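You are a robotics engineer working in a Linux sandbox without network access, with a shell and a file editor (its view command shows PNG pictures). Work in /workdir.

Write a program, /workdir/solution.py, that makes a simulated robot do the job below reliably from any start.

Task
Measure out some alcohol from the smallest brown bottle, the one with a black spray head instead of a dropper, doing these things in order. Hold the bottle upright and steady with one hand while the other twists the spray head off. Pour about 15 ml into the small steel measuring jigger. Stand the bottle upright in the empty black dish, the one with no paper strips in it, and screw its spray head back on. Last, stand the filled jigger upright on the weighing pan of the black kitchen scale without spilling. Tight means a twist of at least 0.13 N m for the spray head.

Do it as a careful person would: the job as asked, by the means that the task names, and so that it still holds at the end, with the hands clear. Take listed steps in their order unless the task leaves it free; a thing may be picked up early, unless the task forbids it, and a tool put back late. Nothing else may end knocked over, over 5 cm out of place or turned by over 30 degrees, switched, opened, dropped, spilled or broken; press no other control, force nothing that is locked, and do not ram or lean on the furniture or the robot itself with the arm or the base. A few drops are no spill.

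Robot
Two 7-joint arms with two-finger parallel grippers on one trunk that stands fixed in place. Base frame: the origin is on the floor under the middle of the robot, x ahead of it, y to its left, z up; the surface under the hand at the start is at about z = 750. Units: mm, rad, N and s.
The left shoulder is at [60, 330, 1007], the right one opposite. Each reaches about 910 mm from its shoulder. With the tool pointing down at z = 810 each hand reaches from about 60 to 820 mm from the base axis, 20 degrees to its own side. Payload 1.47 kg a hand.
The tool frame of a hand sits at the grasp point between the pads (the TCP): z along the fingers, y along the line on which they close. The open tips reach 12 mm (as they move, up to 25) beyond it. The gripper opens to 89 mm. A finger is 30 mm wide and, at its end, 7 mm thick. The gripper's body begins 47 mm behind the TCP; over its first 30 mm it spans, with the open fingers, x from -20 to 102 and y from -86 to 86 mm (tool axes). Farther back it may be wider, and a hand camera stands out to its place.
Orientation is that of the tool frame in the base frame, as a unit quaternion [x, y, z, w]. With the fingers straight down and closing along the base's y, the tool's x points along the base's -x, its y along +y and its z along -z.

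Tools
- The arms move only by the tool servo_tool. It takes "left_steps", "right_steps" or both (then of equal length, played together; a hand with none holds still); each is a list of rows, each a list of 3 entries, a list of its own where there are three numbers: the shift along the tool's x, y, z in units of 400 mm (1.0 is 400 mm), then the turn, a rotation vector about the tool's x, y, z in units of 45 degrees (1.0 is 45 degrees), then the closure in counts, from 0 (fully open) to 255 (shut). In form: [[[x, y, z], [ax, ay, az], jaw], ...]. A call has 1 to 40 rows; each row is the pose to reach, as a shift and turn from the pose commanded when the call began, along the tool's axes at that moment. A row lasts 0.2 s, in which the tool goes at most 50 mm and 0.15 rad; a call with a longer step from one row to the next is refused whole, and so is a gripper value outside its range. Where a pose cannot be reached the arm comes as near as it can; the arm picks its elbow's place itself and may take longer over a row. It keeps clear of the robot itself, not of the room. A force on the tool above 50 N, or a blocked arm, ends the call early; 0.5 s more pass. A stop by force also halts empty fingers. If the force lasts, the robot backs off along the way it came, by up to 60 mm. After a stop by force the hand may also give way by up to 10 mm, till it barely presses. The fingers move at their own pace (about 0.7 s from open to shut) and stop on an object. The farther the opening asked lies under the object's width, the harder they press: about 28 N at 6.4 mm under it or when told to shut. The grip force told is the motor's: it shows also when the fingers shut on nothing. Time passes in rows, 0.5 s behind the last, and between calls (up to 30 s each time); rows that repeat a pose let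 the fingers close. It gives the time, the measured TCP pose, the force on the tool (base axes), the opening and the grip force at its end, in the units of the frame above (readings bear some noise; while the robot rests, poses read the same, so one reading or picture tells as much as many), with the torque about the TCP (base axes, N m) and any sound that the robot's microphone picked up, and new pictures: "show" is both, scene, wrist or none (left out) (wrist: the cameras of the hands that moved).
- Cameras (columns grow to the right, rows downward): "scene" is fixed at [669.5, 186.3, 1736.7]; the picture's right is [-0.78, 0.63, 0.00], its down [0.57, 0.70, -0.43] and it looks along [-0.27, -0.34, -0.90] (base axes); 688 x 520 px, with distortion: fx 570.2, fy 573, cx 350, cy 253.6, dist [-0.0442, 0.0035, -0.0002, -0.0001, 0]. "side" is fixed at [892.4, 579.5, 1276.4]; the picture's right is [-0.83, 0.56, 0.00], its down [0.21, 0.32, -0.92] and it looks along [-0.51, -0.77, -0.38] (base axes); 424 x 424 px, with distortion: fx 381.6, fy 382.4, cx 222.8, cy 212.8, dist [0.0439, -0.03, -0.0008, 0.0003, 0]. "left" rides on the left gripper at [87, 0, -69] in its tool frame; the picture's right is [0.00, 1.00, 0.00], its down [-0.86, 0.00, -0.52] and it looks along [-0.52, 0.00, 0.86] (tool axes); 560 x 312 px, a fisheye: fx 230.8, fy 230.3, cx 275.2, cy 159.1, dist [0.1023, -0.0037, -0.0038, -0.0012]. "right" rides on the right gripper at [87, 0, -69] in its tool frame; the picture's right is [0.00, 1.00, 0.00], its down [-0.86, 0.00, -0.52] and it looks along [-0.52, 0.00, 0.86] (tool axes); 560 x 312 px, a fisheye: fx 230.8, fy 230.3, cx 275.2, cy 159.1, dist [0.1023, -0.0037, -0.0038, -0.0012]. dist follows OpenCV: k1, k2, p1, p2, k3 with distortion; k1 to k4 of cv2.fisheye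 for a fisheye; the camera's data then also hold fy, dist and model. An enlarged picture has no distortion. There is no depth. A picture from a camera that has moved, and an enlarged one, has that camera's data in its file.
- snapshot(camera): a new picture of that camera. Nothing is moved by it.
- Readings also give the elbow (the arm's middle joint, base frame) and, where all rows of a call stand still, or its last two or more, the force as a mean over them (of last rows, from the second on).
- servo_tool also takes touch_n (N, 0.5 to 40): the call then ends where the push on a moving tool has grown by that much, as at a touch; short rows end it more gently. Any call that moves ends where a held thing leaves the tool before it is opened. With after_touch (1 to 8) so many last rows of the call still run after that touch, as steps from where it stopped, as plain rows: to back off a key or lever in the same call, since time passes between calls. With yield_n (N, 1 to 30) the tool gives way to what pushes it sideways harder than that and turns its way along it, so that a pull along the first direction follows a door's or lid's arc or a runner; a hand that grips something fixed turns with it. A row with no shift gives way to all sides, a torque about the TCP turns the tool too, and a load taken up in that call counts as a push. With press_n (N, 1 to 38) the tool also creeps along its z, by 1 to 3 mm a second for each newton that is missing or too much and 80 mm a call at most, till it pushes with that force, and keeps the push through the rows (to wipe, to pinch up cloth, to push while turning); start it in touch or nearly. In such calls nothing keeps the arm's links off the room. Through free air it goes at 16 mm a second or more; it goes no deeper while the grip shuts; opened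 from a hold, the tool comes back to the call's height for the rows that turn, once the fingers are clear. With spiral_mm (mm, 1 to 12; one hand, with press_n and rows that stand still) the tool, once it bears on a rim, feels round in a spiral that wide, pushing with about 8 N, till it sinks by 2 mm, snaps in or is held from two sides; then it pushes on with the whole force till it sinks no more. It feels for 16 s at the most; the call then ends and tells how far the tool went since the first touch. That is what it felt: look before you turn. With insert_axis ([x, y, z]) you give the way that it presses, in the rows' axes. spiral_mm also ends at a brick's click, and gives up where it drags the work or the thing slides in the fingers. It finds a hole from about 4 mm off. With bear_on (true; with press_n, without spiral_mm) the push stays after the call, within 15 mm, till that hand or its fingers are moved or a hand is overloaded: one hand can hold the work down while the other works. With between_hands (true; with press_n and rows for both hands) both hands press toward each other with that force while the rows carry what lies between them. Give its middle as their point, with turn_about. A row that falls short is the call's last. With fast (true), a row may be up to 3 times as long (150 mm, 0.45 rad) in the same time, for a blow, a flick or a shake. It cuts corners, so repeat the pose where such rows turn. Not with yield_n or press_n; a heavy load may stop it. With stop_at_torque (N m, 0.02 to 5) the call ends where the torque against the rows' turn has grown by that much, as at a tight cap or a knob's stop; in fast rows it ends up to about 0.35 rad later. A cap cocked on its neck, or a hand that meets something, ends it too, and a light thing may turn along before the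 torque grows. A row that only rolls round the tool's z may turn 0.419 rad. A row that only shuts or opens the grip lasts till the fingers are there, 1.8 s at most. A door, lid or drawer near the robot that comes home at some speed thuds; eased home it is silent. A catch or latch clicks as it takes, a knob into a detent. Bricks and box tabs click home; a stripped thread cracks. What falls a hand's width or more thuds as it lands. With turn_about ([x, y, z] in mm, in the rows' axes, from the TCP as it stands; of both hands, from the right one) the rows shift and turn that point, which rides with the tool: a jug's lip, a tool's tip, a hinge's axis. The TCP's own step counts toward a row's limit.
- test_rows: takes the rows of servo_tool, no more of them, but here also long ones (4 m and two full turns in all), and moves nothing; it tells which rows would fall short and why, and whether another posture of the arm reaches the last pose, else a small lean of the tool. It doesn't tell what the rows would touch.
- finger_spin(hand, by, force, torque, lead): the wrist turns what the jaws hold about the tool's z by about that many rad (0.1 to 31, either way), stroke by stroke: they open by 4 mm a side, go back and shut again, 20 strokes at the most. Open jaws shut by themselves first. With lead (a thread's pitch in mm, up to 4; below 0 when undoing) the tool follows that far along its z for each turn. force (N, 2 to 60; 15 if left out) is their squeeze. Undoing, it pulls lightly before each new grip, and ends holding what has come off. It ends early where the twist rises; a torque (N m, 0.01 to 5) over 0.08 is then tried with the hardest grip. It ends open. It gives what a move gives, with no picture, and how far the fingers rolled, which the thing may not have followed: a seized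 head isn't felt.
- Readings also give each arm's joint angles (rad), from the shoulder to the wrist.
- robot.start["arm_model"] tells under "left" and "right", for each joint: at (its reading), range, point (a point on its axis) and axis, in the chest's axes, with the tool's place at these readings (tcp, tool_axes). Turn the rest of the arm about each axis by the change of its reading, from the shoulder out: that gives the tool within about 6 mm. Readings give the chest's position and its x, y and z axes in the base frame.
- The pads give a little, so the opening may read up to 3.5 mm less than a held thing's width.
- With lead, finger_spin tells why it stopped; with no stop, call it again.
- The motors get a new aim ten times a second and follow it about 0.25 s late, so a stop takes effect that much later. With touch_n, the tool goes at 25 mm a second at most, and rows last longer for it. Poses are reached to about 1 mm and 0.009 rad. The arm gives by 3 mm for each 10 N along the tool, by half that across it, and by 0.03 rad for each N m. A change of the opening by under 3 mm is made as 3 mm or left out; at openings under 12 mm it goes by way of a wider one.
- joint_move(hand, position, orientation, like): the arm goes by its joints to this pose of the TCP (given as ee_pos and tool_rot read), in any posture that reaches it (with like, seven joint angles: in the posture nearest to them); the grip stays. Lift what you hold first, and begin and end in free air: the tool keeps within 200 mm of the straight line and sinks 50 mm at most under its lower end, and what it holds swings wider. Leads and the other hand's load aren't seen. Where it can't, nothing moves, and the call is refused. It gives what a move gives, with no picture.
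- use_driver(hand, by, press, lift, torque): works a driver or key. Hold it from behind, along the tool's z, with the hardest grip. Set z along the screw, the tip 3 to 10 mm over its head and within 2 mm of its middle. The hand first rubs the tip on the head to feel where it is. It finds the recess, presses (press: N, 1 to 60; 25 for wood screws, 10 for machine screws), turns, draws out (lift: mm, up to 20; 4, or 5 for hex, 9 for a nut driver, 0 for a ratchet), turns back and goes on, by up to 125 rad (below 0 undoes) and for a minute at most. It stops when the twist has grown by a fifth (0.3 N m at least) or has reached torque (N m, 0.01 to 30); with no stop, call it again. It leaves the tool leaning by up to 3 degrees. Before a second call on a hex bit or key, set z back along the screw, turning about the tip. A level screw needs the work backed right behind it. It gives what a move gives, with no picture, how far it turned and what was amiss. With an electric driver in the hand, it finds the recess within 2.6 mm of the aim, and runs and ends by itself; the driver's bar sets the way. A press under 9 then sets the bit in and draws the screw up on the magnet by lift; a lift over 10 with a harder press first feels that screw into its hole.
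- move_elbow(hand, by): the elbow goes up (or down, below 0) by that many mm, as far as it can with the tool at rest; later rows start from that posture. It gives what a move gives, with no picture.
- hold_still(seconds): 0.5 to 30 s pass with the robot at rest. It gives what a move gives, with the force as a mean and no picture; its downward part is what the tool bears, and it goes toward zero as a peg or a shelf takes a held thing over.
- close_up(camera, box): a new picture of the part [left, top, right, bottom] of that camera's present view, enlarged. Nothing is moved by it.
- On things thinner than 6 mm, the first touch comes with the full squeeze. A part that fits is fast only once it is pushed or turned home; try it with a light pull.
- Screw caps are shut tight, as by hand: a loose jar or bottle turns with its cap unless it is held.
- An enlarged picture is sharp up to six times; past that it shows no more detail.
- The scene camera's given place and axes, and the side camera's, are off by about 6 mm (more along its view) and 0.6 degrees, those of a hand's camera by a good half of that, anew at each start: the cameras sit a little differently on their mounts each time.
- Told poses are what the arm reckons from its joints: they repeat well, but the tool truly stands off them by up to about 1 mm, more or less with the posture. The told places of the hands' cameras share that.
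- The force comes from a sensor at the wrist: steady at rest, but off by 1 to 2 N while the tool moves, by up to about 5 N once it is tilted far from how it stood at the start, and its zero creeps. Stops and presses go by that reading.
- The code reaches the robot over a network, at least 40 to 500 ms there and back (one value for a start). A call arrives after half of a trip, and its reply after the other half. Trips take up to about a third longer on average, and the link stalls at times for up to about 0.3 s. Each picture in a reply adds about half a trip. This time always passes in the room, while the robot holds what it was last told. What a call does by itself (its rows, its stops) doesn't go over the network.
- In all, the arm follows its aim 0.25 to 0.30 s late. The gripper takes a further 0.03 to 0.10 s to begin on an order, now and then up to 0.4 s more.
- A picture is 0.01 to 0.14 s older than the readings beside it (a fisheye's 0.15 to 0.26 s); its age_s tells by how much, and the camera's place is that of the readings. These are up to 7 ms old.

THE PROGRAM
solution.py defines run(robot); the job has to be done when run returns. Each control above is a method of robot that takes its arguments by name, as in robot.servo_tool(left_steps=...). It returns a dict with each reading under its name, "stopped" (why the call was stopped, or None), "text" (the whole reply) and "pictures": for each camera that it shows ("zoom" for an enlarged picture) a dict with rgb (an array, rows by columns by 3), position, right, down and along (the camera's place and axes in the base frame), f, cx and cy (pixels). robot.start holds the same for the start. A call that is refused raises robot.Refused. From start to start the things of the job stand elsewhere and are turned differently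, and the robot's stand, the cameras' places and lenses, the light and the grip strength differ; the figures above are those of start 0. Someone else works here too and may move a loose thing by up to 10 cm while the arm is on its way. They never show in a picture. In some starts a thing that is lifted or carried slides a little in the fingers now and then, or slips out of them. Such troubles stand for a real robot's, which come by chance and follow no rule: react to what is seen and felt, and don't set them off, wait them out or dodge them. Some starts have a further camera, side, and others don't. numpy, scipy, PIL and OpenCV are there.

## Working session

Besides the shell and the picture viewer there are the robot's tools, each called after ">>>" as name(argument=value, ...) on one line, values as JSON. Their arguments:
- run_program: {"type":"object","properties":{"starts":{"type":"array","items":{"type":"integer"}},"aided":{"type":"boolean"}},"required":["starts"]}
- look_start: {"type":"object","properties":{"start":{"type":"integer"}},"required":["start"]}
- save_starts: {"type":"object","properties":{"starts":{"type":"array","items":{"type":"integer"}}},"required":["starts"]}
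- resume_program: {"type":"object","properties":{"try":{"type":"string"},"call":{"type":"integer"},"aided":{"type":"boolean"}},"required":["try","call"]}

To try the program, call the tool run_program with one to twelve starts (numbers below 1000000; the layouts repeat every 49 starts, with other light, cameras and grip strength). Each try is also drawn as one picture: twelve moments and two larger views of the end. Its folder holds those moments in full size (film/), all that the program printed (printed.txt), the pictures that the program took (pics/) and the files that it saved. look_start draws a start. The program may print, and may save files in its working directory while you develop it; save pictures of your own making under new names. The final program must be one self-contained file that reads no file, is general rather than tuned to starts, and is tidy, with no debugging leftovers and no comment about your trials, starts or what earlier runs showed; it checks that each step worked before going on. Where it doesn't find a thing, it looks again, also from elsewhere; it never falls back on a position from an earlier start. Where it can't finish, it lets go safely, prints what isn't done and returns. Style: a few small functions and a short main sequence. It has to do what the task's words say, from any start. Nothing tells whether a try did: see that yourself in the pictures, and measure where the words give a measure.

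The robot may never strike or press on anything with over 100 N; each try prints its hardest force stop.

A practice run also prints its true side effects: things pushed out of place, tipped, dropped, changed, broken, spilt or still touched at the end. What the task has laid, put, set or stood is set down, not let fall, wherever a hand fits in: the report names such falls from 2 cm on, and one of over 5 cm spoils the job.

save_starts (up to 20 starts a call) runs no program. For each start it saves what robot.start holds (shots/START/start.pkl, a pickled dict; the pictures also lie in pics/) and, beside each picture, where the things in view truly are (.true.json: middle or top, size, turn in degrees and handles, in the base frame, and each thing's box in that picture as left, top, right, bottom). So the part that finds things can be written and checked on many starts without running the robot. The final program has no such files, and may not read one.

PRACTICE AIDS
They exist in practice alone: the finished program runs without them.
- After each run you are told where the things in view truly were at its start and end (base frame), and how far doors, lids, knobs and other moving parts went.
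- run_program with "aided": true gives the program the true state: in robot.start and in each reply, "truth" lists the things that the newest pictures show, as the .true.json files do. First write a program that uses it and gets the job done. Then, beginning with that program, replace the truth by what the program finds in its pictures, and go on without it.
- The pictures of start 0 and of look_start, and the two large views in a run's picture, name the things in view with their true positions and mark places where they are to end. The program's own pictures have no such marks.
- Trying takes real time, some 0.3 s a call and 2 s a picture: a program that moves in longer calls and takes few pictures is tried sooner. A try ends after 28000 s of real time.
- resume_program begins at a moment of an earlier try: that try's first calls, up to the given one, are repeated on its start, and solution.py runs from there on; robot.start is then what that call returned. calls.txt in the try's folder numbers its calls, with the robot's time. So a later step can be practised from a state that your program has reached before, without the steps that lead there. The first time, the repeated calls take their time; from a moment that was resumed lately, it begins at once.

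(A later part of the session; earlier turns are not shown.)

```bash
cd /workdir && cat src/c_vision.py
```

```text
# ---------------------------------------------------------------- seeing

GREY, BLUE, SALMON = np.array([[1 / 3] * 3, [0, 0, 1], [4, -3.5, 0]])


class View:
    """A picture together with the camera that took it."""

    def __init__(self, picture, shift=0):
        self.picture, self.rgb = picture, picture['rgb'].astype(np.float32)
        self.eye = np.array(picture['position']) + shift
        self.axes = np.array([picture['right'], picture['down'], picture['along']])

    def project(self, points):
        lens = self.picture
        x, y, z = np.moveaxis((points - self.eye) @ self.axes.T, -1, 0)
        off = np.hypot(x, y) + 1e-9
        angle = np.minimum(np.arctan2(off, z), 1.5)
        fisheye = lens.get('model') == 'fisheye'
        scale = (angle * np.polyval([*lens['dist'][::-1], 1], angle ** 2) if fisheye else np.tan(angle)) / off
        return lens['cy'] + lens.get('fy', lens['f']) * scale * y, lens['cx'] + lens['f'] * scale * x

    def sample(self, image, points):
        """The image's values where the points appear; NaN outside the picture."""
        return ndimage.map_coordinates(image, self.project(points), order=1, cval=np.nan)

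    def contrast(self, points, normals, gap, tint):
        """From -1 to 1: how much more of the tint there is `gap` mm along each normal than against it."""
        rays = points - self.eye
        far = np.linalg.norm(rays, axis=-1, keepdims=True)
        seen = (normals ** 2).sum(-1, keepdims=True) - ((normals * rays).sum(-1, keepdims=True) / far) ** 2
        across = gap * normals / np.sqrt(np.maximum(seen, 0.1))
        blur = max(0.5, 0.4 * gap * self.picture['f'] / np.median(far))
        tone = np.log(cv2.GaussianBlur(self.rgb, (0, 0), blur) + 20) @ tint
        return np.tanh((self.sample(tone, points + across) - self.sample(tone, points - across)) / 0.6)


def round_outline(walls, rims):
    """Outline of a round thing, as points and outward normals for given places and a given eye.

    Walls are (z, r, z, r, samples). Rims are (z, r, from, to, samples), in degrees from the side that faces
    an eye above them.
    """
    z, r, slope = np.vstack([np.linspace((z0, r0, (r1 - r0) / (z1 - z0)), (z1, r1, (r1 - r0) / (z1 - z0)), 2 * n + 1)[1::2]
                             for z0, r0, z1, r1, n in walls] + [np.zeros((0, 3))]).T
    rim_z, rim_r, rim_angle = np.vstack([np.linspace((h, size, a0), (h, size, a1), n)
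                                         for h, size, a0, a1, n in rims] + [np.zeros((0, 3))]).T

    def outline(places, eye):
        x, y, height = (eye - places[:, :3]).T[..., None]
        graze = np.degrees(np.arccos(np.clip((r + slope * (height - z)) / np.hypot(x, y), -1, 1)))
        angles = np.hstack([graze, -graze, rim_angle + 180 * (height < rim_z)])
        out = pointing(np.degrees(np.arctan2(y, x)) + angles, 0)
        points = places[:, None, :3] + out * np.r_[r, r, rim_r][:, None] + UP * np.r_[z, z, rim_z][:, None]
        return points, out - UP * np.r_[slope, slope, 0.5 * np.cos(np.radians(rim_angle))][:, None]
    return outline


def fallen(outline, radius, middle):
    """Outline of a round thing on its side, its top toward the yaw; its place is `middle` mm along it."""
    def on_side(places, eye):
        axes = frame(np.c_[places, np.zeros(len(places))])
        foot = places[:, None, :3] + UP * radius - middle * axes[:, None, :, 2]
        points, normals = outline(0 * places, ((eye - foot) @ axes)[:, 0])
        return foot + points @ axes.transpose(0, 2, 1), normals @ axes.transpose(0, 2, 1)
    return on_side


def scale_outline(places, eye):
    side, along = np.repeat([0, 90, 180, 270], 5), np.tile(np.linspace(-0.8, 0.8, 5), 4)[:, None]
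    out, reach = pointing(places[:, 3:] + side, 0), np.where(side % 180, 85, 110)[:, None]
    points = places[:, None, :3] + out * reach + np.cross(UP, out) * along * (195 - reach)
    points[..., 2] += np.where(((eye - points) * out).sum(-1) > 0, 4, 18)
    return points, out


def finger_outline(tool):
    """Outline of the wide open fingertips of a hand with these axes."""
    edges = [((-14.3, 44.7, -24), (-14.3, 44.7, 6), (0, -1, 0)), ((-10, 44.3, 9.8), (12, 44.3, 9.8), (0, -1, 0)),
             ((15.7, 47, 9.3), (15.7, 50.5, 9.3), (0, 0, 1)), ((15.7, 51.2, -6), (15.7, 51.2, 8), (0, 1, 0))]
    finger = np.vstack([np.linspace((start, out), (end, out), 5) for start, end, out in edges])
    points, normals = (np.vstack([finger, finger * [1, -1, 1]]) @ tool.T).transpose(1, 0, 2)
    return lambda places, eye: (places[:, None, :3] + points, normals)


def against(outline, tint=BLUE):
    """The pattern of a thing with this outline that has less of the tint than what lies round it."""
    return lambda view, places, gap: view.contrast(*outline(places, view.eye), gap, tint)


def fallen_jigger(view, places, gap):
    """The steel mirrors the table, but for a grey band on top; its very edge may be lighter or darker."""
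    band, edge = (fallen(round_outline([(0, 19.7 * part, 32, 12.5 * part, 3), (32, 12.5 * part, 85, 19.7 * part, 5)],
                                       [(0, 19.7, -50, 50, 3), (85, 19.7, 130, 230, 3)]), 19.7, 36) for part in (0.72, 1))
    return np.hstack([against(band, SALMON)(view, places, max(gap, 2)), abs(against(edge, 2 * BLUE)(view, places, gap))])


def fallen_head(view, places, gap):
    """Black where its shadow is only dark, and with the white dip tube behind it."""
    tube = fallen(round_outline([(36, 2, 62, 2, 3)], []), 10, 76)
    return np.hstack([against(fallen(HEAD, 10.5, 76), (SALMON + BLUE) / 2)(view, places, gap), against(tube, -BLUE)(view, places, 2)])


BOTTLE = round_outline([(3, 18.6, 56, 18.6, 5), (70, 11, 82, 11, 1), (94, 6.9, 110, 6.9, 2)],
                       [(1, 18, -60, 60, 5), (112.5, 6.7, 130, 230, 3), (57, 18, 105, 125, 2), (57, 18, 235, 255, 2)])
JIGGER = round_outline([(0, 19.7, 32, 12.5, 1), (32, 12.5, 70, 17.6, 1)], [(0, 19.7, -40, 40, 3), (85, 19.3, 0, 330, 12)])
HEAD = round_outline([(66, 10.7, 82, 10.7, 3), (94, 6.9, 112, 6.9, 3)], [(66, 10.7, -50, 50, 3), (112.5, 6.7, 140, 220, 2)])
DISH = round_outline([(5, 49, 30, 51.5, 1)], [(30, 51.5, 90, 270, 9), (2, 48, -50, 50, 5)])
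DISH_RIM = against(round_outline([], [(28, 53.5, 60, 300, 13), (2, 48, -50, 50, 3)]), SALMON)
NECK = against(round_outline([], [(80, 9, 105, 255, 21)]), GREY)
RIM = against(round_outline([], [(85, 19.0, -130, 130, 24)]))
# a thing's size, its pattern from afar and from near by, the steps of the search, how far either way
# the search turns it from afar and from near by, and the match that proves it
Shape = namedtuple('Shape', 'radius height rough fine steps turns proof')
SHAPE = {'bottle': Shape(19, 110, against(BOTTLE), against(BOTTLE), (4, 2, 0.8), (0, 0), 0.4),
         'jigger': Shape(20, 85, against(JIGGER), RIM, (4, 0.7, 0.3), (0, 0), 0.46),
         'dish': Shape(53, 30, against(DISH), DISH_RIM, (6, 3, 1.2), (0, 0), 0.35),
         'scale': Shape(140, 18, against(scale_outline), against(scale_outline), (12, 6, 2.4), (90, 18), 0.4),
         'fallen bottle': Shape(70, 37, *[against(fallen(BOTTLE, 18.3, 40))] * 2, (6, 3, 1.2), (180, 180), 0.45),
         'fallen jigger': Shape(52, 40, fallen_jigger, fallen_jigger, (6, 3, 1.2), (180, 180), 0.57),
         'fallen head': Shape(40, 22, against(fallen(HEAD, 10.5, 76)), fallen_head, (4, 2, 0.8), (180, 180), 0.48)}


def grid(middle, reach, step):
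    spans = [np.arange(-(size // step), size // step + 1) * step for size in reach]
    return middle + np.stack(np.meshgrid(*spans, indexing='ij'), -1)


def match(pattern, views, places, step):
    """How well a thing with this pattern explains the pictures (1 at best), for each place of a grid."""
    scores = []
    for part in np.array_split(places.reshape(-1, places.shape[-1]), 1 + places.size // 40000):
        marks = [pattern(view, part, max(0.8 * step, 0.5)) for view in views]
        scores.append(np.nansum(marks, (0, 2)) / np.maximum(np.isfinite(marks).sum((0, 2)), marks[0].shape[1]))
    return np.concatenate(scores).reshape(places.shape[:-1])


def fit(pattern, view, place, reach, steps):
    """Search round a place on ever finer grids; gives the best match and its place."""
    for step in steps:
        places = grid(place, reach, step).reshape(-1, len(place))
        scores = match(pattern, [view], places, step)
        place, reach = places[scores.argmax()], np.sign(reach) * 2 * step
    return scores.max(), place


def strips(views, dish):
    """The share of a dish's inside that is white in every view; a highlight shows in only some."""
    inside = grid(np.zeros(3), [42, 42, 0], 3).reshape(-1, 3)
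    inside = dish[:3] + inside[np.linalg.norm(inside, axis=1) < 42] + 20 * UP
    greys = [view.sample(view.rgb.min(2), inside) for view in views]
    return min([np.mean(grey > 130) for grey in greys if np.isfinite(grey).all()], default=1)


def candidates(kind, views, middle, reach):
    """Match, kind and place of the likeliest few places for a thing round about the middle."""
    shape = SHAPE[kind]
    places = grid(np.array([*middle[:2], TABLE, 0]), [*reach, 0, shape.turns[0]], shape.steps[0])
    scores = match(shape.rough, views, places, shape.steps[0])
    around = ndimage.maximum_filter(scores.max(3, keepdims=True), 40 // shape.steps[0] + 5)
    peaks = (scores == around) & (scores > 0.75 * shape.proof)
    best = np.argsort(-scores[peaks])[:6]
    note('rough', kind, *[(score, place[[0, 1, 3]]) for score, place in zip(scores[peaks][best], places[peaks][best])], pictures=views)
    return [(scores[peaks][number] / shape.proof, kind, places[peaks][number]) for number in best]


def cup_radius(height):
    return 11.7 + (height - 30) * 7.5 / 55


def measure(arm, jigger):
    """Millilitres in the jigger: its rim tells where it is, the far edge of the grey surface how full."""
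    view = arm.zoom(jigger[:3] + UP * 75, 36)
    _, place = fit(RIM, view, jigger[:3], [5, 5, 5], [0.7, 0.3])
    levels = np.arange(30, 75, 0.5)
    edges = [round_outline([], [(z, cup_radius(z), 125, 235, 23)])(place[None], view.eye) for z in levels]
    marks = -view.contrast(*np.concatenate(edges, 1), 0.5, GREY).mean(1)
    level = levels[marks.argmax()]
    note('level', _, place, level, marks.max(), pictures=[view])
    floor, top = cup_radius(32.5), cup_radius(level)
    return np.pi / 3 * max(level - 32.5, 0) * (floor ** 2 + floor * top + top ** 2) / 1000
```

```bash
cd /workdir && cat src/d_arm.py src/e_scene.py
```

```text
# ---------------------------------------------------------------- one arm

class Arm:
    def __init__(self, robot, side, readings):
        self.robot, self.side, self.readings, self.jaw, self.shunned = robot, side, readings, 0, []
        self.chain = Chain(robot.start, side)
        self.home = self.mirrored([400, 520, 1100, -40, 65])
        self.first = View(robot.start['pictures'][side])
        self.mount = (self.first.eye - self.read('ee_pos')) @ self.tool(), self.first.axes @ self.tool()
        self.trust, self.mount_error = 0, np.zeros(3)
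        self.calibrate(self.first.picture)

    def mirrored(self, pose):
        """This arm's counterpart to a pose of the left one."""
        return np.array(pose, float) * [1, self.chain.sign, 1, self.chain.sign, 1]

    def read(self, name):
        return np.array(self.readings[f'{self.side}_{name}'])

    def tool(self):
        return Rotation.from_quat(self.read('tool_rot')).as_matrix()

    def pose(self, heading=0):
        """The present pose, its heading told as near as may be to the given one."""
        tool = self.tool()
        turned, pitch = np.degrees([np.arctan2(tool[0, 1], -tool[1, 1]), np.arctan2(-tool[2, 2], tool[2, 0])])
        return np.array([*self.read('ee_pos'), heading + (turned - heading + 180) % 360 - 180, pitch])

    def bearing(self, place):
        x, y = place[:2] - self.chain.points[0, :2]
        return np.degrees(np.arctan2(y, x))

    def call(self, name, **arguments):
        """Make a call that moves the arm; tells what stopped it."""
        try:
            self.readings.update(getattr(self.robot, name)(**arguments))
        except self.robot.Refused as reason:
            raise Unreachable(f'the {self.side} arm cannot make a move: {reason}') from None
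        stopped = self.readings['stopped'] or ''
        if LOSS in stopped and f'{self.side} hand' in stopped:
            raise Slipped(f'the {self.side} hand lost what it held')
        return stopped

    def move(self, *keys, step=40, turn=8, slack=6, **feel):
        """Servo through the poses. With a `feel` option, tells whether that stopped the move."""
        goal = np.asarray(keys[-1])
        way, stopped = np.array(trace([self.pose(keys[0][3]), *keys], step, turn) + [goal]), ''
        while len(way) and not stopped:
            tcp, tool, done = self.read('ee_pos'), self.tool(), 40 if len(way) <= 40 else 30
            turns = Rotation.from_matrix(tool.T @ frame(way[:done])).as_rotvec(degrees=True) / 45
            rows = [[a, b, self.jaw] for a, b in zip(((way[:done, :3] - tcp) @ tool / 400).tolist(), turns.tolist())]
            stopped = self.call('servo_tool', **{f'{self.side}_steps': rows}, **feel)
            if LOSS in stopped:  # that of the other hand, so this one goes on
                stopped, done = '', np.abs(way - self.pose(way[0, 3])).sum(1).argmin()
            way = way[done:]
        if not feel and np.abs(self.pose(goal[3]) - goal).max() > slack:
            raise Failed(f'the {self.side} hand could not go where it should')
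        return bool(stopped)

    def shift(self, offset, **options):
        return self.move(self.pose() + [*offset, 0, 0], **options)

    def stay(self, **feel):
        if LOSS in self.call('servo_tool', **{f'{self.side}_steps': [[[0, 0, 0], [0, 0, 0], self.jaw]] * 2}, **feel):
            self.stay(**feel)

    def grip(self, opening):
        self.jaw = float(np.clip(255 * (1 - opening / 88.8), 0, 255))
        self.stay()

    def loaded(self):
        return self.jaw == 255 and self.read('opening') > 8

    def holds(self, grip):
        return self.loaded() and abs(self.read('opening') - GRIP[grip].width) < 3

    def plan(self, keys, obstacles=(), extra=0, free=True):
        """Cost, number and first posture of the best path; keys is a list of key poses, one row for each path.

        Unless `free`, the arm has to servo there from its present posture.
        """
        keys, now = np.array(keys), self.read('joint angles')
        if free:
            angles = self.chain.postures(keys[0], now)
        else:
            angles, keys = np.tile(now, (keys.shape[1], 1)), [np.array([self.pose(k[3]) for k in keys[0]]), *keys]
        swerve = self.chain.forward((angles + now) / 2)[0] - (keys[0][:, :3] + self.read('ee_pos')) / 2
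        effort = 0.03 * np.linalg.norm(angles - now, axis=1) + (swerve ** 2).sum(1) / 400 ** 2
        costs = self.chain.cost(keys, angles, obstacles) + extra + effort
        for posture in self.shunned:
            costs += 3 * (np.abs(angles - posture).max(1) < 0.6)
        return costs.min(), costs.argmin(), angles[costs.argmin()]

    def swing(self, tcp, tool, angles, splits=2):
        """Go by the joints; where the robot finds no way, as for a flip of the wrist, by the posture halfway."""
        try:
            with suppress(Slipped):  # whoever needs the load checks for it
                self.call('joint_move', hand=self.side, position=tcp.tolist(), like=angles.tolist(),
                          orientation=Rotation.from_matrix(tool).as_quat().tolist())
        except Unreachable:
            halfway = (angles + self.read('joint angles')) / 2
            middle, axes, *_ = self.chain.forward(halfway[None])
            if not splits or middle[0, 2] < TABLE + 220:
                raise
            self.swing(middle[0], axes[0], halfway, splits - 1)
            self.swing(tcp, tool, angles, splits - 1)

    def enter(self, pose, angles):
        """Go to a pose in a given posture; tells whether that worked. If not, the next plan shuns the posture."""
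        with suppress(Unreachable):
            self.swing(pose[:3], frame(pose), angles)
        there = np.abs(self.pose(pose[3]) - pose).max() < 6
        self.shunned = [] if there else [*self.shunned, angles]
        return there

    def travel(self, *keys):
        """Go to the first pose, in a posture from which the servo gets on through the others."""
        for _ in range(5):
            cost, _, angles = self.plan(np.repeat(np.array(keys, float)[:, None], 400, 1))
            if np.isfinite(cost) and self.enter(np.array(keys[0], float), angles):
                return
        raise Unreachable(f'the {self.side} arm finds no way')

    def park(self):
        if np.abs(self.pose() - self.home).max() > 6:
            self.travel(self.home)

    def overlook(self, point):
        """The view, above the fingers, from over a point of the table; None out of reach. A load is kept as it is."""
        loaded = self.loaded()
        heading, extra = scatter(self.bearing(point), 80, 6, 300)
        pitch = np.full(300, self.pose()[4]) if loaded else np.linspace(45, 80, 300)
        back = np.interp(pitch, [15, 45, 80], [330, 175, 20])[:, None]
        poses = np.c_[[*point, TABLE + 230] - back * pointing(heading, 0), heading, pitch]
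        cost, best, angles = self.plan([poses], extra=extra, free=not loaded)
        if np.isinf(cost) or not (loaded or self.enter(poses[best], angles)):
            return None
        if loaded:
            self.move(poses[best], step=25, slack=np.inf)
        view = self.look()
        view.rgb = view.rgb[:200]
        return view

    def calibrate(self, picture):
        """Find how the camera truly sits on the hand from where it sees the open fingertips."""
        tcp = self.read('ee_pos')
        score, seen = fit(against(finger_outline(self.tool()), GREY), View(picture), tcp, [12, 12, 12], [1.5, 0.6, 0.2])
        if score > self.trust:
            self.trust, self.mount_error = score, (tcp - seen) @ self.tool()

    def look(self):
        picture = self.robot.snapshot(camera=self.side)['pictures'][self.side]
        if self.trust < 0.7 and self.jaw == 0:
            self.calibrate(picture)
        return View(picture, self.tool() @ self.mount_error)

    def zoom(self, point, radius):
        """Enlarged view of a ball round a point."""
        local = (point - self.read('ee_pos')) @ self.tool() - self.mount_error - self.mount[0]
        middle = np.array(self.first.project(self.first.eye + self.mount[1] @ local @ self.first.axes))
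        half = int(np.clip(self.first.picture['f'] * radius / np.linalg.norm(local), 40, 150))
        row, column = np.clip(middle, half, np.array(self.first.rgb.shape[:2]) - half).astype(int).tolist()
        reply = self.robot.close_up(camera=self.side, box=[column - half, row - half, column + half, row + half])
        return View(reply['pictures']['zoom'], self.tool() @ self.mount_error)


# ---------------------------------------------------------------- the table and what stands on it

class Scene:
    CELL = 10
    CELLS = grid(np.array([600, 0, TABLE]), [400, 600, 0], CELL)[:, :, 0]
    LOOKOUTS = [(450, 190, 1100, 0, 75), (540, 190, 1030, 0, 35), (640, 150, 990, -15, 30), (380, 300, 1050, -40, 55)]

    def __init__(self, robot):
        readings = dict(robot.start)
        self.arms = [Arm(robot, 'left', readings), Arm(robot, 'right', readings)]
        self.places, (self.bare, self.foreign) = {}, np.zeros((2, *self.CELLS.shape[:2]))

    def other(self, arm):
        return self.arms[arm is self.arms[0]]

    def confirm(self, arm, kind, place, proof):
        """Look for a thing about a place in an enlarged picture, and note where it is."""
        shape = SHAPE[kind]
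        view = arm.zoom(place[:3] + UP * shape.height / 2, shape.radius + 55)
        score, seen = fit(shape.fine, view, place, [30, 30, 0, shape.turns[1]], shape.steps[1:])
        note('fine', kind, score, seen, pictures=[view])
        there = score > (proof if distance(seen, place) < 15 else shape.proof)
        if there:
            self.places[kind] = seen
        return there

    def sight(self, arm, kind):
        """Tells whether a thing is about where it was; for that, less proof will do."""
        return self.confirm(arm, kind, self.places[kind], 0.7 * SHAPE[kind].proof)

    def spot(self, arms, kinds, views, middle, reach):
        """Tells whether a thing of these kinds is at one of the places where the views seem to show it."""
        found = [candidate for kind in kinds for candidate in candidates(kind, views, middle, reach)]
        for _, kind, place in sorted(found, key=lambda candidate: -candidate[0]):
            taken = any(distance(place, other) < other[2] for other in self.obstacles(kind))
            if taken or self.at(self.foreign, place[None, :3])[0] or kind == 'dish' and strips(views, place) > 0.03:
                continue
            if self.confirm(min(arms, key=lambda arm: distance(arm.pose(), place)), kind, place, SHAPE[kind].proof):
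                return True
        return False

    def survey(self):
        """Find the things of the job, the bare parts of the table and those where other dark things stand."""
        missing, seen = ['scale', 'dish', 'bottle', 'jigger'], []
        for pose in self.LOOKOUTS:
            for arm in self.arms:
                arm.travel(arm.mirrored(pose))
            seen += [arm.look() for arm in self.arms]
            note('lookout', pictures=seen[-2:])
            missing = [kind for kind in missing if not self.spot(self.arms, [kind], seen[-2:], (600, 0), (400, 550))]
            if len(seen) > 2 and not missing:
                return self.chart(seen)
        raise Failed(f'cannot find the {missing[0]}')

    def chart(self, views):
        """Note which cells show the table's colour, taken to be the commonest, and which are dark in every view."""
        colour = np.log([np.dstack([view.sample(plane, self.CELLS) for plane in cv2.split(view.rgb + 10)]) for view in views])
        hue, light = colour - colour.mean(3, keepdims=True), colour.mean(3)
        lit = light > np.nanmedian(light, (1, 2), keepdims=True) - 0.6
        usual = np.array([np.median(hues[cells], 0) for hues, cells in zip(hue, lit)])[:, None, None]
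        self.bare[:] = (lit & (np.linalg.norm(hue - usual, axis=3) < 0.17)).any(0)
        dark = np.isfinite(light).any(0) & ~lit.any(0)
        self.foreign[:] = ndimage.binary_erosion(ndimage.binary_dilation(dark, iterations=5), iterations=4)
        for kind, place in self.places.items():
            self.foreign[np.linalg.norm(self.CELLS - place[:3], axis=2) < SHAPE[kind].radius + 25] = 0

    def search(self, arm, kind, last):
        """Find a thing again, standing or lying, at its last place or ever farther from it."""
        name = kind.split()[-1]
        self.places.pop(kind, None)
        for middle in last[:2] + np.array([(0, 0), (0, -130), (0, 130), (130, 0), (-130, 0), (0, -300), (0, 300)]):
            views = [view for aside in (-70, 70) if (view := arm.overlook(middle + [0, aside]))]
            if views and self.spot([arm], SHAPE.keys() & {name, 'fallen ' + name}, views, middle, (170, 170)):
                return
        raise Failed(f'cannot find the {name} again')

    def at(self, chart, points):
        return ndimage.map_coordinates(chart, np.moveaxis(points - self.CELLS[0, 0], -1, 0)[:2] / self.CELL, order=0)

    def obstacles(self, but):
        """Upright cylinders (x, y, radius, top) for the known things but one."""
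        found = []
        for kind, place in self.places.items():
            radius, height = SHAPE[kind][:2]
            if kind == 'scale':
                ahead, aside = pointing(place[3] + np.array([0, 90]), 0)[:, :2]
                found += [(*place[:2] + a * ahead + b * aside, 48, TABLE + height) for a in (-72, 0, 72) for b in (-47, 47)]
            elif kind != but:
                found.append((*place[:2], radius, place[2] + height))
        return found

    def clutter(self, place, headings):
        """The share of the table that is not bare under a hand that comes in along each heading."""
        back, aside = grid(np.array([-130, 0]), [120, 60], 20).reshape(-1, 2).T[..., None, None]
        under = place[:3] + back * pointing(headings, 0) + aside * pointing(headings + 90, 0)
        return 1 - self.at(self.bare, under).mean(0)

    def stand(self, onto):
        """Where the foot of a thing goes that is stood in the dish, on the scale's pan or at a given place."""
        if not isinstance(onto, str):
            return onto
        place = self.places[onto]
        return place + [0, 0, 5, 0] if onto == 'dish' else place + [*(15 * pointing(place[3], 0) + 18 * UP), 0]

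    def free_spots(self, kind):
        """Roomy bare places for a thing, in easy reach of both hands; the best comes first."""
        room = self.CELL * ndimage.distance_transform_edt(ndimage.binary_closing(self.bare))
        for x, y, radius, _ in self.obstacles(kind):
            room = np.minimum(room, np.linalg.norm(self.CELLS[..., :2] - [x, y], axis=2) - radius - 25)
        merit = np.minimum(room, 85) - 0.15 * np.linalg.norm(self.CELLS[..., :2] - [500, -50], axis=2)
        spots = []
        for _ in range(6):
            spots.append(np.r_[self.CELLS.reshape(-1, 3)[merit.argmax()], 0])
            merit[np.linalg.norm(self.CELLS - spots[-1][:3], axis=2) < 60] = -np.inf
        return spots


def distance(place, other):
    return np.hypot(place[0] - other[0], place[1] - other[1])
```

```bash
cd /workdir && sed -n 1,420p src/f_job.py
```

```text
# ---------------------------------------------------------------- taking and setting down

PROBES = [np.array([*(far * pointing(turn, 0)), 0]) for far, count in ((0, 1), (3.5, 6), (7, 9))
          for turn in np.arange(count) * 360 / count]


def put_paths(scene, arm, grip, onto):
    """Trial paths that set a held thing down, and their costs."""
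    place = scene.stand(onto)
    heading, cost = scatter(arm.bearing(place), 90, 1)
    keys = [grasp(grip, place, heading, CARRY), *approach(grip, place, heading)[::-1]]
    if isinstance(onto, str):
        keys.insert(0, viewpoint(grip, place, heading))
    return keys, cost + scene.clutter(place, heading) / 2


def plan_grasp(scene, grip, place, arms, onward):
    """Cost, arm, heading and posture of the grasp that best suits the paths which onward(arm) gives."""
    plans, half_turns = [], np.random.default_rng(2).integers(-2, 3, 2000)
    for arm in arms:
        middle, spread = {'fallen': (place[3] + 180 * half_turns, 25),
                          'raise': (place[3] + 360 * (half_turns // 2), 3)}.get(grip.split()[0], (arm.bearing(place), 60))
        heading, cost = scatter(middle, spread, 3)
        keys, more = onward(arm)
        cost, best, angles = arm.plan([*approach(grip, place, heading), grasp(grip, place, heading, CARRY), *keys],
                                      scene.obstacles(GRIP[grip].thing), cost + more + scene.clutter(place, heading))
        plans.append((cost, arm, heading[best], angles))
    note('plan', grip, place, [(c, a.side, h) for c, a, h, _ in plans])
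    return min(plans, key=lambda plan: plan[0], default=(np.inf, None, 0, None))


def take(scene, grip, arms, onward):
    """Grasp a thing, looking at it on the way in. Gives the arm that holds it, or None if it has to be tried anew."""
    kind = GRIP[grip].thing
    planned = scene.places[kind]
    cost, arm, heading, angles = plan_grasp(scene, grip, planned, arms, onward)
    if np.isinf(cost):
        raise Unreachable(f'cannot reach the {kind}')
    high, near, _ = approach(grip, planned, heading)
    scene.other(arm).park()
    if not arm.enter(high, angles):
        return None
    seen = scene.sight(arm, kind)
    if seen:
        arm.move(near)
        seen = scene.sight(arm, kind)
    place = scene.places[kind]
    turned = (place[3] - planned[3] + 180) % 360 - 180
    if seen and distance(place, planned) < 25 and abs(turned) < 15:
        arm.grip(GRIP[grip].opening)
        arm.move(grasp(grip, place, heading + turned, 20, 60), grasp(grip, place, heading + turned), step=20)
        arm.grip(0)
        if arm.holds(grip):
            return arm
        arm.grip(90)
        arm.move(near, step=20)
    arm.move(high)
    if not seen:
        scene.search(arm, kind, place)


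def bring(scene, arm, kind, target, paths):
    """Carry a thing to the start of the best of paths(), and look at the target; gives that path's heading."""
    for _ in range(3):
        keys, extra = paths()
        starts = np.array([arm.pose(key[3] + way) for key, way in zip(keys[0], [-180, 180] * 400)])  # either way round
        cost, best, _ = arm.plan([starts, *(key[:800] for key in keys)], scene.obstacles(kind), extra[:800], free=False)
        note('bring', kind, cost, keys[0][best], starts[best, 3])
        if np.isinf(cost):
            raise Failed(f'no way to bring the {kind} where it should go')
        arm.move(starts[best], keys[0][best], step=25, turn=5, slack=60)
        if not isinstance(target, str) or scene.sight(arm, target):
            return keys[0][best, 3]
        scene.search(arm, target, scene.places[target])
    raise Failed(f'cannot keep the {target} in sight')


def lower(arm, grip, place, heading, *keys):
    """Lower the held thing till it bears; gives how far above its due place that is. It may have slid in the hand."""
    if not arm.move(*keys, grasp(grip, place, heading, -15), step=2, touch_n=3):
        raise Failed(f'the {GRIP[grip].thing} did not come to bear')
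    return arm.pose()[2] - grasp(grip, place, heading)[2]


def thread_tube(arm, grip, place, heading):
    """Lower the dip tube into the neck, till the collar bears. Its tip is bent aside, so it may take a few tries."""
    up = 100
    for offset in PROBES:
        arm.move(grasp(grip, place + offset, heading, up + 12), step=15)
        up = lower(arm, grip, place, heading, grasp(grip, place + offset, heading, 50), grasp(grip, place, heading, 30))
        if up < 45:
            return up
        arm.shift(UP * 12)
    raise Failed('the dip tube does not go into the bottle')


def set_down(scene, arm, grip, onto):
    """Bring the held thing to where it is to go and stand it there."""
    kind = GRIP[grip].thing
    heading = bring(scene, arm, kind, onto, lambda: put_paths(scene, arm, grip, onto))
    place = scene.stand(onto)
    arm.move(grasp(grip, place, heading, CARRY), step=25)
    if grip == 'head':
        thread_tube(arm, grip, place, heading)
    else:
        arm.move(grasp(grip, place, heading, 45), step=15)
        probe(scene, arm, onto)
        if lower(arm, grip, place, heading) > 6:
            lower(arm, grip, place, heading)
        probe(scene, arm, onto)
        scene.places[kind] = place
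    return place


def let_go(scene, arm, grip, place):
    """Open the hand and draw back; tells whether the thing is then seen where it was put."""
    high, near, _ = approach(grip, place, arm.pose()[3])
    arm.grip(GRIP[grip].opening)
    arm.move(near, step=20)
    arm.grip(90)
    seen = grip == 'head' or scene.sight(arm, grip)
    arm.move(high)
    return seen


def draw_back(arm):
    """Open the hand and get it clear of what may be next to it."""
    pose = arm.pose()
    arm.grip(60)
    arm.move(pose + [*(30 * UP - 70 * pointing(*pose[3:])), 0, 0], [*pose[:2], TABLE + 260, *pose[3:]], step=20)
    arm.grip(90)


def carry(scene, kind, onto):
    """Take a thing and stand it elsewhere. One that has fallen is raised on the way, or first fetched nearer."""
    def take_for(grip, held, target):
        return take(scene, grip, scene.arms, lambda arm: put_paths(scene, arm, held, target)), held, target

    for _ in range(12):
        try:
            arm, held, target = take_for(kind if kind in scene.places else 'raise ' + kind, kind, onto)
        except Unreachable:
            if kind in scene.places:
                raise
            arm, held, target = take_for('fallen ' + kind, 'fallen ' + kind, scene.free_spots('fallen ' + kind)[0])
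        if not arm:
            continue
        for form in (kind, 'fallen ' + kind):
            scene.places.pop(form, None)
        try:
            arm.shift(UP * CARRY, step=8)
            place = set_down(scene, arm, held, target)
        except Slipped:
            draw_back(arm)
            scene.search(arm, held, arm.pose())
            continue
        if not let_go(scene, arm, held, place):
            scene.search(arm, held, place)
        elif held == kind:
            return arm
    raise Failed(f'could not carry the {kind}')


# ---------------------------------------------------------------- the steps of the job

def twist_path(place, heading):
    return [grasp('twist', place, heading + turn, up) for turn, up in ((0, 150), (STROKE, 0), (-STROKE, 0), (0, 150))]


def come_over(twister, place, heading):
    """Bring the hand over the bottle. It takes its posture off to the side, so as not to swing into the other arm."""
    keys = twist_path(place, heading)
    twister.travel([*(keys[0][:3] + twister.home[:3]) / 2, *keys[0][3:]], *keys)
    twister.move(keys[0], step=25)


def holders(scene, *places):
    """The hands that may hold the bottle at these places, because the other hand reaches its head."""
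    return [scene.other(arm) for arm in scene.arms
            if all(np.isfinite(arm.plan(twist_path(place, scatter(arm.bearing(place), 180, 4, 200)[0]))[0])
                   for place in places)]


def pour_paths(scene, arm):
    """Trial paths that pour into the jigger and go on to the dish, and their costs."""
    jigger = scene.places['jigger']
    heading, cost = scatter(arm.bearing(jigger), 60, 5)
    keys, more = put_paths(scene, arm, 'bottle', 'dish')
    tilts = [pouring(jigger, heading, tilt) for tilt in (0, 45, 75, 105, 75, 45, 0)]
    return [viewpoint('bottle', jigger, heading), *tilts, *keys], cost + more


def lay_out(scene):
    """Bring the jigger and the shut bottle to where both hands can work on them."""
    def carry_bottle():
        spots = scene.free_spots('bottle')
        costs = [plan_grasp(scene, 'bottle', spot, holders(scene, spot, scene.stand('dish')),
                            lambda arm: pour_paths(scene, arm))[0] + 0.15 * rank for rank, spot in enumerate(spots)]
        carry(scene, 'bottle', spots[np.argmin(costs)])

    try:
        carry(scene, 'jigger', scene.free_spots('jigger')[0])
    except Unreachable:  # the bottle may be in the way
        carry_bottle()
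        carry(scene, 'jigger', scene.free_spots('jigger')[0])
    else:
        carry_bottle()


def hold_bottle(scene, arms):
    for _ in range(4):
        if 'bottle' not in scene.places:
            raise Failed('the bottle has fallen over')
        holder = take(scene, 'bottle', arms, lambda arm: pour_paths(scene, arm))
        if holder:
            return holder
    raise Failed('could not take hold of the bottle')


def grip_head(twister, place, heading, up):
    """Grip the spray head from above where it sits on the bottle; tells whether it is there."""
    twister.grip(40)
    twister.move(grasp('twist', place, heading, 40), step=15)
    twister.move(grasp('twist', place, heading, up), step=4, touch_n=8)
    twister.grip(0)
    return twister.holds('twist')


def roll(twister, place, heading, up, **feel):
    """Turn the hand about its own axis, wherever that has settled, to this heading and height."""
    return twister.move(grasp('twist', [*twister.pose()[:2], place[2]], heading, up), **feel)


def next_stroke(twister, place, heading, up):
    twister.grip(32)
    roll(twister, place, heading, up)
    twister.grip(0)
    if not twister.holds('twist'):
        raise Failed('lost the grip on the spray head')


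def unscrew(scene, holder):
    """Twist the spray head till it gives to a light pull, lift it out and wait with it at the side."""
    twister, heading, place = scene.other(holder), holder.pose()[3], scene.places['bottle']
    come_over(twister, place, heading)
    if not grip_head(twister, place, heading - STROKE, 0):
        raise Failed('missed the spray head')
    for stroke in range(1, 13):
        try:
            roll(twister, place, heading + STROKE, 0.7 * stroke)
            if stroke > 4:
                before = twister.pose()[2]
                twister.shift(UP * 12, step=1.5, touch_n=3)
                if twister.pose()[2] > before + 4:
                    twister.move(grasp('twist', place, heading, 30), grasp('twist', place, heading, 150), step=10)
                    break
            next_stroke(twister, place, heading - STROKE, 0.7 * stroke)
        except Slipped:
            if not grip_head(twister, place, heading - STROKE, 4):
                draw_back(twister)
                break
    else:
        raise Failed('the spray head does not come off')
    twister.park()


def has_slid(holder):
    """Tells whether the open bottle's neck is seen lower in the hand than it should be."""
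    due, tcp = grasp('bottle', np.zeros(3), 0), holder.read('ee_pos')
    turn = frame(due) @ holder.tool().T
    view = holder.zoom(tcp + (70 * UP - due[:3]) @ turn, 35)
    view.eye, view.axes = due[:3] + turn @ (view.eye - tcp), view.axes @ turn.T
    score, foot = fit(NECK, view, -18 * UP, [0, 2, 22], [1, 0.3])
    note('slid', score, foot, pictures=[view])
    return score > 0.5 and foot[2] < -6


def pour(scene, holder):
    """Tilt the bottle little by little over the jigger, till the level in it is right.

    Tells whether it did; it does not begin if the bottle has slid in the hand or the jigger is gone.
    """
    heading = bring(scene, holder, 'bottle', 'jigger', lambda: pour_paths(scene, holder))
    holder.move(pouring(scene.places['jigger'] + [*(25 * UP - 35 * pointing(heading, 0)), 0], heading, 45), step=25, turn=5)
    if has_slid(holder) or not scene.sight(holder, 'jigger'):
        holder.move(viewpoint('bottle', scene.places['jigger'], heading), step=25, turn=5)
        return False
    jigger, tilt, volume = scene.places['jigger'], 57, 0
    while volume < 13.5 and tilt < 110:
        tilt += 1 if volume else 2
        holder.move(pouring(jigger, heading, tilt), step=15, turn=2)
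        volume = measure(holder, jigger)
        note('pour', tilt, volume)
        if volume > 12.3:  # stop the flow, and see what has run in by then
            holder.move(pouring(jigger, heading, tilt - 8))
            holder.stay()
            volume = measure(holder, jigger)
            note('pour', tilt - 8, volume)
    holder.move(*(pouring(jigger, heading, back) for back in (60, 45, 0)))
    return True


def decant(scene, holder):
    """Pour from the open bottle and stand it in the dish. One that slides in the hand is stood and taken anew."""
    poured = False
    for _ in range(4):
        spot = scene.places.pop('bottle')
        try:
            holder.shift(UP * CARRY, step=8)
            poured = poured or pour(scene, holder)
            place = set_down(scene, holder, 'bottle', 'dish' if poured else spot)
            if poured:
                return
            let_go(scene, holder, 'bottle', place)
        except Slipped:
            draw_back(holder)
            scene.search(holder, 'bottle', holder.pose())
        hold_bottle(scene, [holder])
    raise Failed('the bottle does not stay in the hand')


def steady(holder, place):
    """Let the bottle settle upright between the fingers, and hold it again."""
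    holder.grip(54)
    holder.move(grasp('bottle', place, holder.pose()[3]), step=15)
    holder.grip(0)
    if not holder.holds('bottle'):
        raise Failed('lost hold of the bottle')


def find_neck(holder, place):
    """The fingers centre the bottle sideways; how deep it lies in them shows only where the neck stands out."""
    view = holder.zoom(place[:3] + UP * 80, 25)
    ahead, aside = np.c_[pointing(holder.pose()[3] + np.array([0, 90]), 0), [0, 0]]
    places = place + grid(0, [4, 1.25], 0.25).reshape(-1, 2) @ [ahead, aside]
    scores = match(NECK, [view], places, 0.5)
    note('neck', 'bottle', scores.max(), places[scores.argmax()], place, pictures=[view])
    return places[scores.argmax()] if scores.max() > 0.6 else place


def seat_collar(twister, place, heading):
    """Feel round the neck's rim; tells whether the collar sank onto the thread."""
    seat = grasp('twist', place, heading, 6)[2]
    for offset in PROBES[1:7:2]:
        rim = twister.pose()[2]
        if rim > seat:
            twister.stay(press_n=5, spiral_mm=3)
        if twister.pose()[2] < max(rim - 5, seat):
            return True
        twister.shift(UP * 8)
        twister.move(grasp('twist', place + offset, heading, 22), step=5)
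        lower(twister, 'twist', place + offset, heading)
    return False


def tighten(twister, place, heading):
    """Screw the seated head on; tells whether it got tight."""
    turned = 0
    for _ in range(12):
        up = twister.pose()[2] - grasp('twist', place, heading)[2]
        tight = roll(twister, place, heading - STROKE, up - 0.5, turn=4, stop_at_torque=0.3)
        turned += heading + STROKE - twister.pose(heading)[3]
        note('turned', turned, tight)
        if tight and turned > 200:
            return True
        if tight:  # too soon, so it is cocked and has to be backed off
            next_stroke(twister, place, heading - STROKE, 1.5)
            roll(twister, place, heading + STROKE, 1.5)
        else:
            next_stroke(twister, place, heading + STROKE, 1.5)
    return False


def fetch_head(scene, holder, place):
    """Leave the bottle for a while, pick up the fallen spray head and put it on the neck."""
    twister, poses = scene.other(holder), approach('bottle', place, holder.pose()[3])
    let_go(scene, holder, 'bottle', place)
    holder.park()
    scene.places['bottle'] = place
    scene.search(twister, 'head', (place[:2] + twister.home[:2]) / 2)
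    carry(scene, 'head', place)
    twister.park()
    holder.travel(*poses)
    holder.move(poses[1])


def close_bottle(scene, holder):
    """Screw the spray head back on the bottle and leave that standing."""
    twister, heading = scene.other(holder), holder.pose()[3]
    steady(holder, scene.places['bottle'])
    place = find_neck(holder, scene.places['bottle'])
    for _ in range(4):
        come_over(twister, place, heading)
        held = tight = False
        with suppress(Slipped):
            if twister.loaded():
                held = thread_tube(twister, 'twist', place, heading + STROKE) < 15 and twister.holds('twist')
        held = held or grip_head(twister, place, heading + STROKE, 3)
        with suppress(Slipped):
            tight = held and seat_collar(twister, place, heading + STROKE) and tighten(twister, place, heading)
        twister.grip(45)
        twister.move(grasp('twist', place, twister.pose()[3], 150))
        twister.grip(90)
        twister.park()
        if tight:
            note('in dish', let_go(scene, holder, 'bottle', place))
            return
        if not held:
            fetch_head(scene, holder, place)
        steady(holder, place)
    raise Failed('the spray head does not get tight')


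def weigh(scene):
    """Stand the jigger on the scale, and check what is in it."""
    arm = carry(scene, 'jigger', 'scale')
    volume = measure(arm, scene.places['jigger'])
    note('final', volume)
    if abs(volume - 15) > 3:
        raise Failed(f'the jigger holds about {volume:.0f} ml')
```

```bash
cd /workdir && sed -n 420,470p src/f_job.py && cat src/z_dev.py && cat build.sh exp.sh ed.py ev.py && cat src/y_exp.txt
```

```text
        raise Failed(f'the jigger holds about {volume:.0f} ml')


def give_up(scene, arm):
    """Set down what the hand holds, if it can be on a free spot, and get clear."""
    for grip in ('bottle', 'jigger'):
        with suppress(Failed):
            if arm.holds(grip) and arm.pose()[2] > TABLE + 70:
                arm.shift(UP * 40)
                set_down(scene, arm, grip, scene.free_spots(grip)[0])
    with suppress(Failed):
        if arm.pose()[2] > TABLE + 200:
            arm.park()
        if arm.loaded():
            arm.shift(UP * (TABLE - arm.pose()[2]), step=4, touch_n=3)
    with suppress(Failed):
        if arm.pose()[2] < TABLE + 200:
            draw_back(arm)
        arm.park()


def run(robot):
    scene = Scene(robot)
    undone = ['twisting the spray head off', 'pouring and standing the bottle in the dish', 'screwing the spray head on',
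              'standing 15 ml on the scale']
    try:
        scene.survey()
        lay_out(scene)
        holder = hold_bottle(scene, holders(scene, scene.places['bottle'], scene.stand('dish')))
        for step in (unscrew, decant, close_bottle):
            step(scene, holder)
            undone.pop(0)
        weigh(scene)
        for arm in scene.arms:
            arm.park()
    except Failed as reason:
        note('FAILED', str(reason))
        print(f'Not done: {"; ".join(undone)} ({reason}).')
        for arm in sorted(scene.arms, key=lambda arm: -arm.pose()[2]):
            give_up(scene, arm)


# ---------------------------------------------------------------- development only
np.set_printoptions(precision=1, suppress=True, linewidth=200)
LOG = open('log.txt', 'w', buffering=1)
TRUE, SAVED = {}, []
SHORT = {'spray bottle': 'bottle', 'jigger': 'jigger', 'empty dish': 'dish', 'kitchen scale': 'scale', 'spray head': 'head'}


def tidy(x):
    if isinstance(x, (list, tuple)):
        return '(' + ' '.join(tidy(y) for y in x) + ')'
    return f'{x:.2f}' if isinstance(x, (float, np.floating)) else str(x)


def note(*words, pictures=()):
    import pickle
    kind = next((w.split()[-1] for w in words if isinstance(w, str) and w.split()[-1] in TRUE), None)
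    if pictures:
        SAVED.append(0)
        pickle.dump((words, dict(TRUE), [(v.picture, v.eye - v.picture['position']) for v in pictures]), open(f'view{len(SAVED):03d}.pkl', 'wb'))
    if words[0] not in ('look', 'lookout'):
        print('#', *map(tidy, words), *(['| true', TRUE[kind]] if kind else []), *([f'v{len(SAVED)}'] if pictures else []), file=LOG)


class Spy:
    def __init__(self, robot):
        self.robot, self.start, self.Refused, self.count = robot, robot.start, robot.Refused, 0
        self.truth(robot.start)

    def truth(self, reply):
        out = ''
        for t in reply.get('truth', []):
            if t['name'] in SHORT:
                now = [int(v) for v in (*t['centre'][:2], t['foot_top_z'][0], t.get('tilt', 0), t.get('yaw', 0))]
                if TRUE.get(SHORT[t['name']]) != now:
                    out += f" {SHORT[t['name']]}{now}"
                TRUE[SHORT[t['name']]] = now
        return out

    def __getattr__(self, name):
        def call(**k):
            try:
                r = getattr(self.robot, name)(**k)
            except self.Refused as e:
                print('# refused', name, np.array(k.get('position', 0)), np.array(k.get('like', 0)), e, file=LOG)
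                raise
            self.count += 1
            side = k.get('hand') or k.get('camera') or ('left' if 'left_steps' in k else 'right')
            if name in ('snapshot', 'close_up'):
                print(self.count, r.get('t'), side[0], name[:5], self.truth(r), file=LOG)
            else:
                g = lambda key: np.array(r[f'{side}_{key}'])
                R = Rotation.from_quat(g('tool_rot')).as_matrix()
                angles = np.degrees([np.arctan2(R[0, 1], -R[1, 1]), np.arctan2(-R[2, 2], R[2, 0])])
                odd = [key[:60] for key in r if key not in self.start and 'mean' not in key and 'allow' not in key and 'stopped in' not in key and key != 'truth']
                print(self.count, r['t'], side[0], name[:5], np.r_[g('ee_pos'), angles], 'F', g('ft_force'), 'Tz', g('wrist_torque')[2], 'w', g('opening'),
                      'q', g('joint angles'), (r['stopped'] or '')[:70], *odd, self.truth(r), file=LOG)
            return r
        return call


def probe(scene, arm, onto):
    if isinstance(onto, str):
        shape, place = SHAPE[onto], scene.places[onto]
        view = arm.zoom(place[:3] + UP * shape.height / 2, shape.radius + 55)
        score, seen = fit(shape.fine, view, place, [30, 30, 0, shape.turns[1]], shape.steps[1:])
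        note('probe', onto, score, seen, place, pictures=[view])


job = run


def run(robot):
    try:
        job(Spy(robot))
    except Failed as error:
        print('FAILED', error)
        note('FAILED', str(error))
    if 'scale' in TRUE and 'scene' in robot.start['pictures']:
        import pickle
        first = robot.start['pictures']['scene']
        row, column = View(first).project(np.array([TRUE['scale'][0] - 40, TRUE['scale'][1], 770.]))
        box = np.clip([column - 65, row - 65, column + 65, row + 65], 0, [first['rgb'].shape[1], first['rgb'].shape[0]] * 2)
        cv2.imwrite('display.png', robot.close_up(camera='scene', box=box.astype(int).tolist())['pictures']['zoom']['rgb'][..., ::-1])
cd /workdir; cat src/[a-z]_*.py > solution.py
cd /workdir; cat src/[a-y]_*.py src/y_exp.txt body.py src/z_dev.py > solution.py
def sub(path, old, new):
    path = '/workdir/src/' + path
    s = open(path).read()
    assert s.count(old) == 1, (path, old[:50], s.count(old))
    open(path, 'w').write(s.replace(old, new))
def between(path, a, b, new):
    path = '/workdir/src/' + path
    s = open(path).read()
    i, j = s.index(a), s.index(b)
    open(path, 'w').write(s[:i] + new + s[j:])
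"""events of a run: python ev.py 44 ; also sheets the displays to v/d.png"""
import sys,re,glob,cv2,numpy as np
ims=[]
for d in sorted(glob.glob('/workdir/runs/%03d_*'%int(sys.argv[1])),key=lambda d:int(d.split('start')[1])):
    L=open(d+'/log.txt').read().splitlines(); ev=[]; n=0; pours=[]; turned=''
    for l in L:
        if l[0]!='#':
            n=l.split()[0]
            if 'held thing left' in l: ev.append(f'{n}:LOSS')
            if 'heard' in l: ev.append(f'{n}:heard')
            if 'stopped in' in l and re.search('50 N|block|short',l): ev.append(f'{n}:'+l.split('stopped in')[1][:50])
        elif l.startswith('# pour'): pours.append(l.split()[2:])
        elif l.startswith('# turned'): turned=l.split()[2]
        elif l.startswith('# slid'):
            z=float(l.split(']')[0].split()[-1]); ev.append(f'slid({l.split()[2]},{z})')
        elif l.startswith(('# final','# FAILED')): ev.append(l[2:].split('|')[0])
        elif l.startswith('# rough') and int(n)>24: ev.append(f'{n}:search '+l.split('(')[0].split('|')[0][8:].strip())
    print(d.split('start')[1],'|',' '.join(ev),'| pour',pours[-1][0] if pours else '',[round(float(p[1]),1) for p in pours[-4:]],'turned',turned)
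    im=cv2.imread(d+'/display.png')
    if im is not None:
        im=cv2.resize(im,(250,250),interpolation=cv2.INTER_AREA); cv2.putText(im,d.split('start')[1],(4,20),0,0.7,(255,255,0),2); ims.append(im)
if ims:
    ims+=[ims[0]*0]*(-len(ims)%6); cv2.imwrite('/workdir/v/d.png',np.vstack([np.hstack(ims[i:i+6]) for i in range(0,len(ims),6)]))
def resumed(robot, _, run_dir):
    import pickle
    old = pickle.load(open('/workdir/shots/%s/start.pkl' % run_dir.split('start')[1], 'rb'))
    now, robot.start = robot.start, old
    scene = Scene(robot)
    for a in scene.arms:
        a.readings.update(now); a.jaw = 255 if a.read('gripper_force') > 5 else float(np.clip(255 * (1 - a.read('opening') / 88.8), 0, 255))
    import glob
    seen = []
    for f in sorted(glob.glob('/workdir/runs/%s/view*.pkl' % run_dir)):
        w, t, p = pickle.load(open(f, 'rb'))
        if w[0] == 'lookout':
            seen += [View(a, b) for a, b in p]
        if w[0] == 'fine' and w[2] > 0.4: scene.places[w[1]] = w[3]
    scene.chart(seen[:4])
    return scene
```

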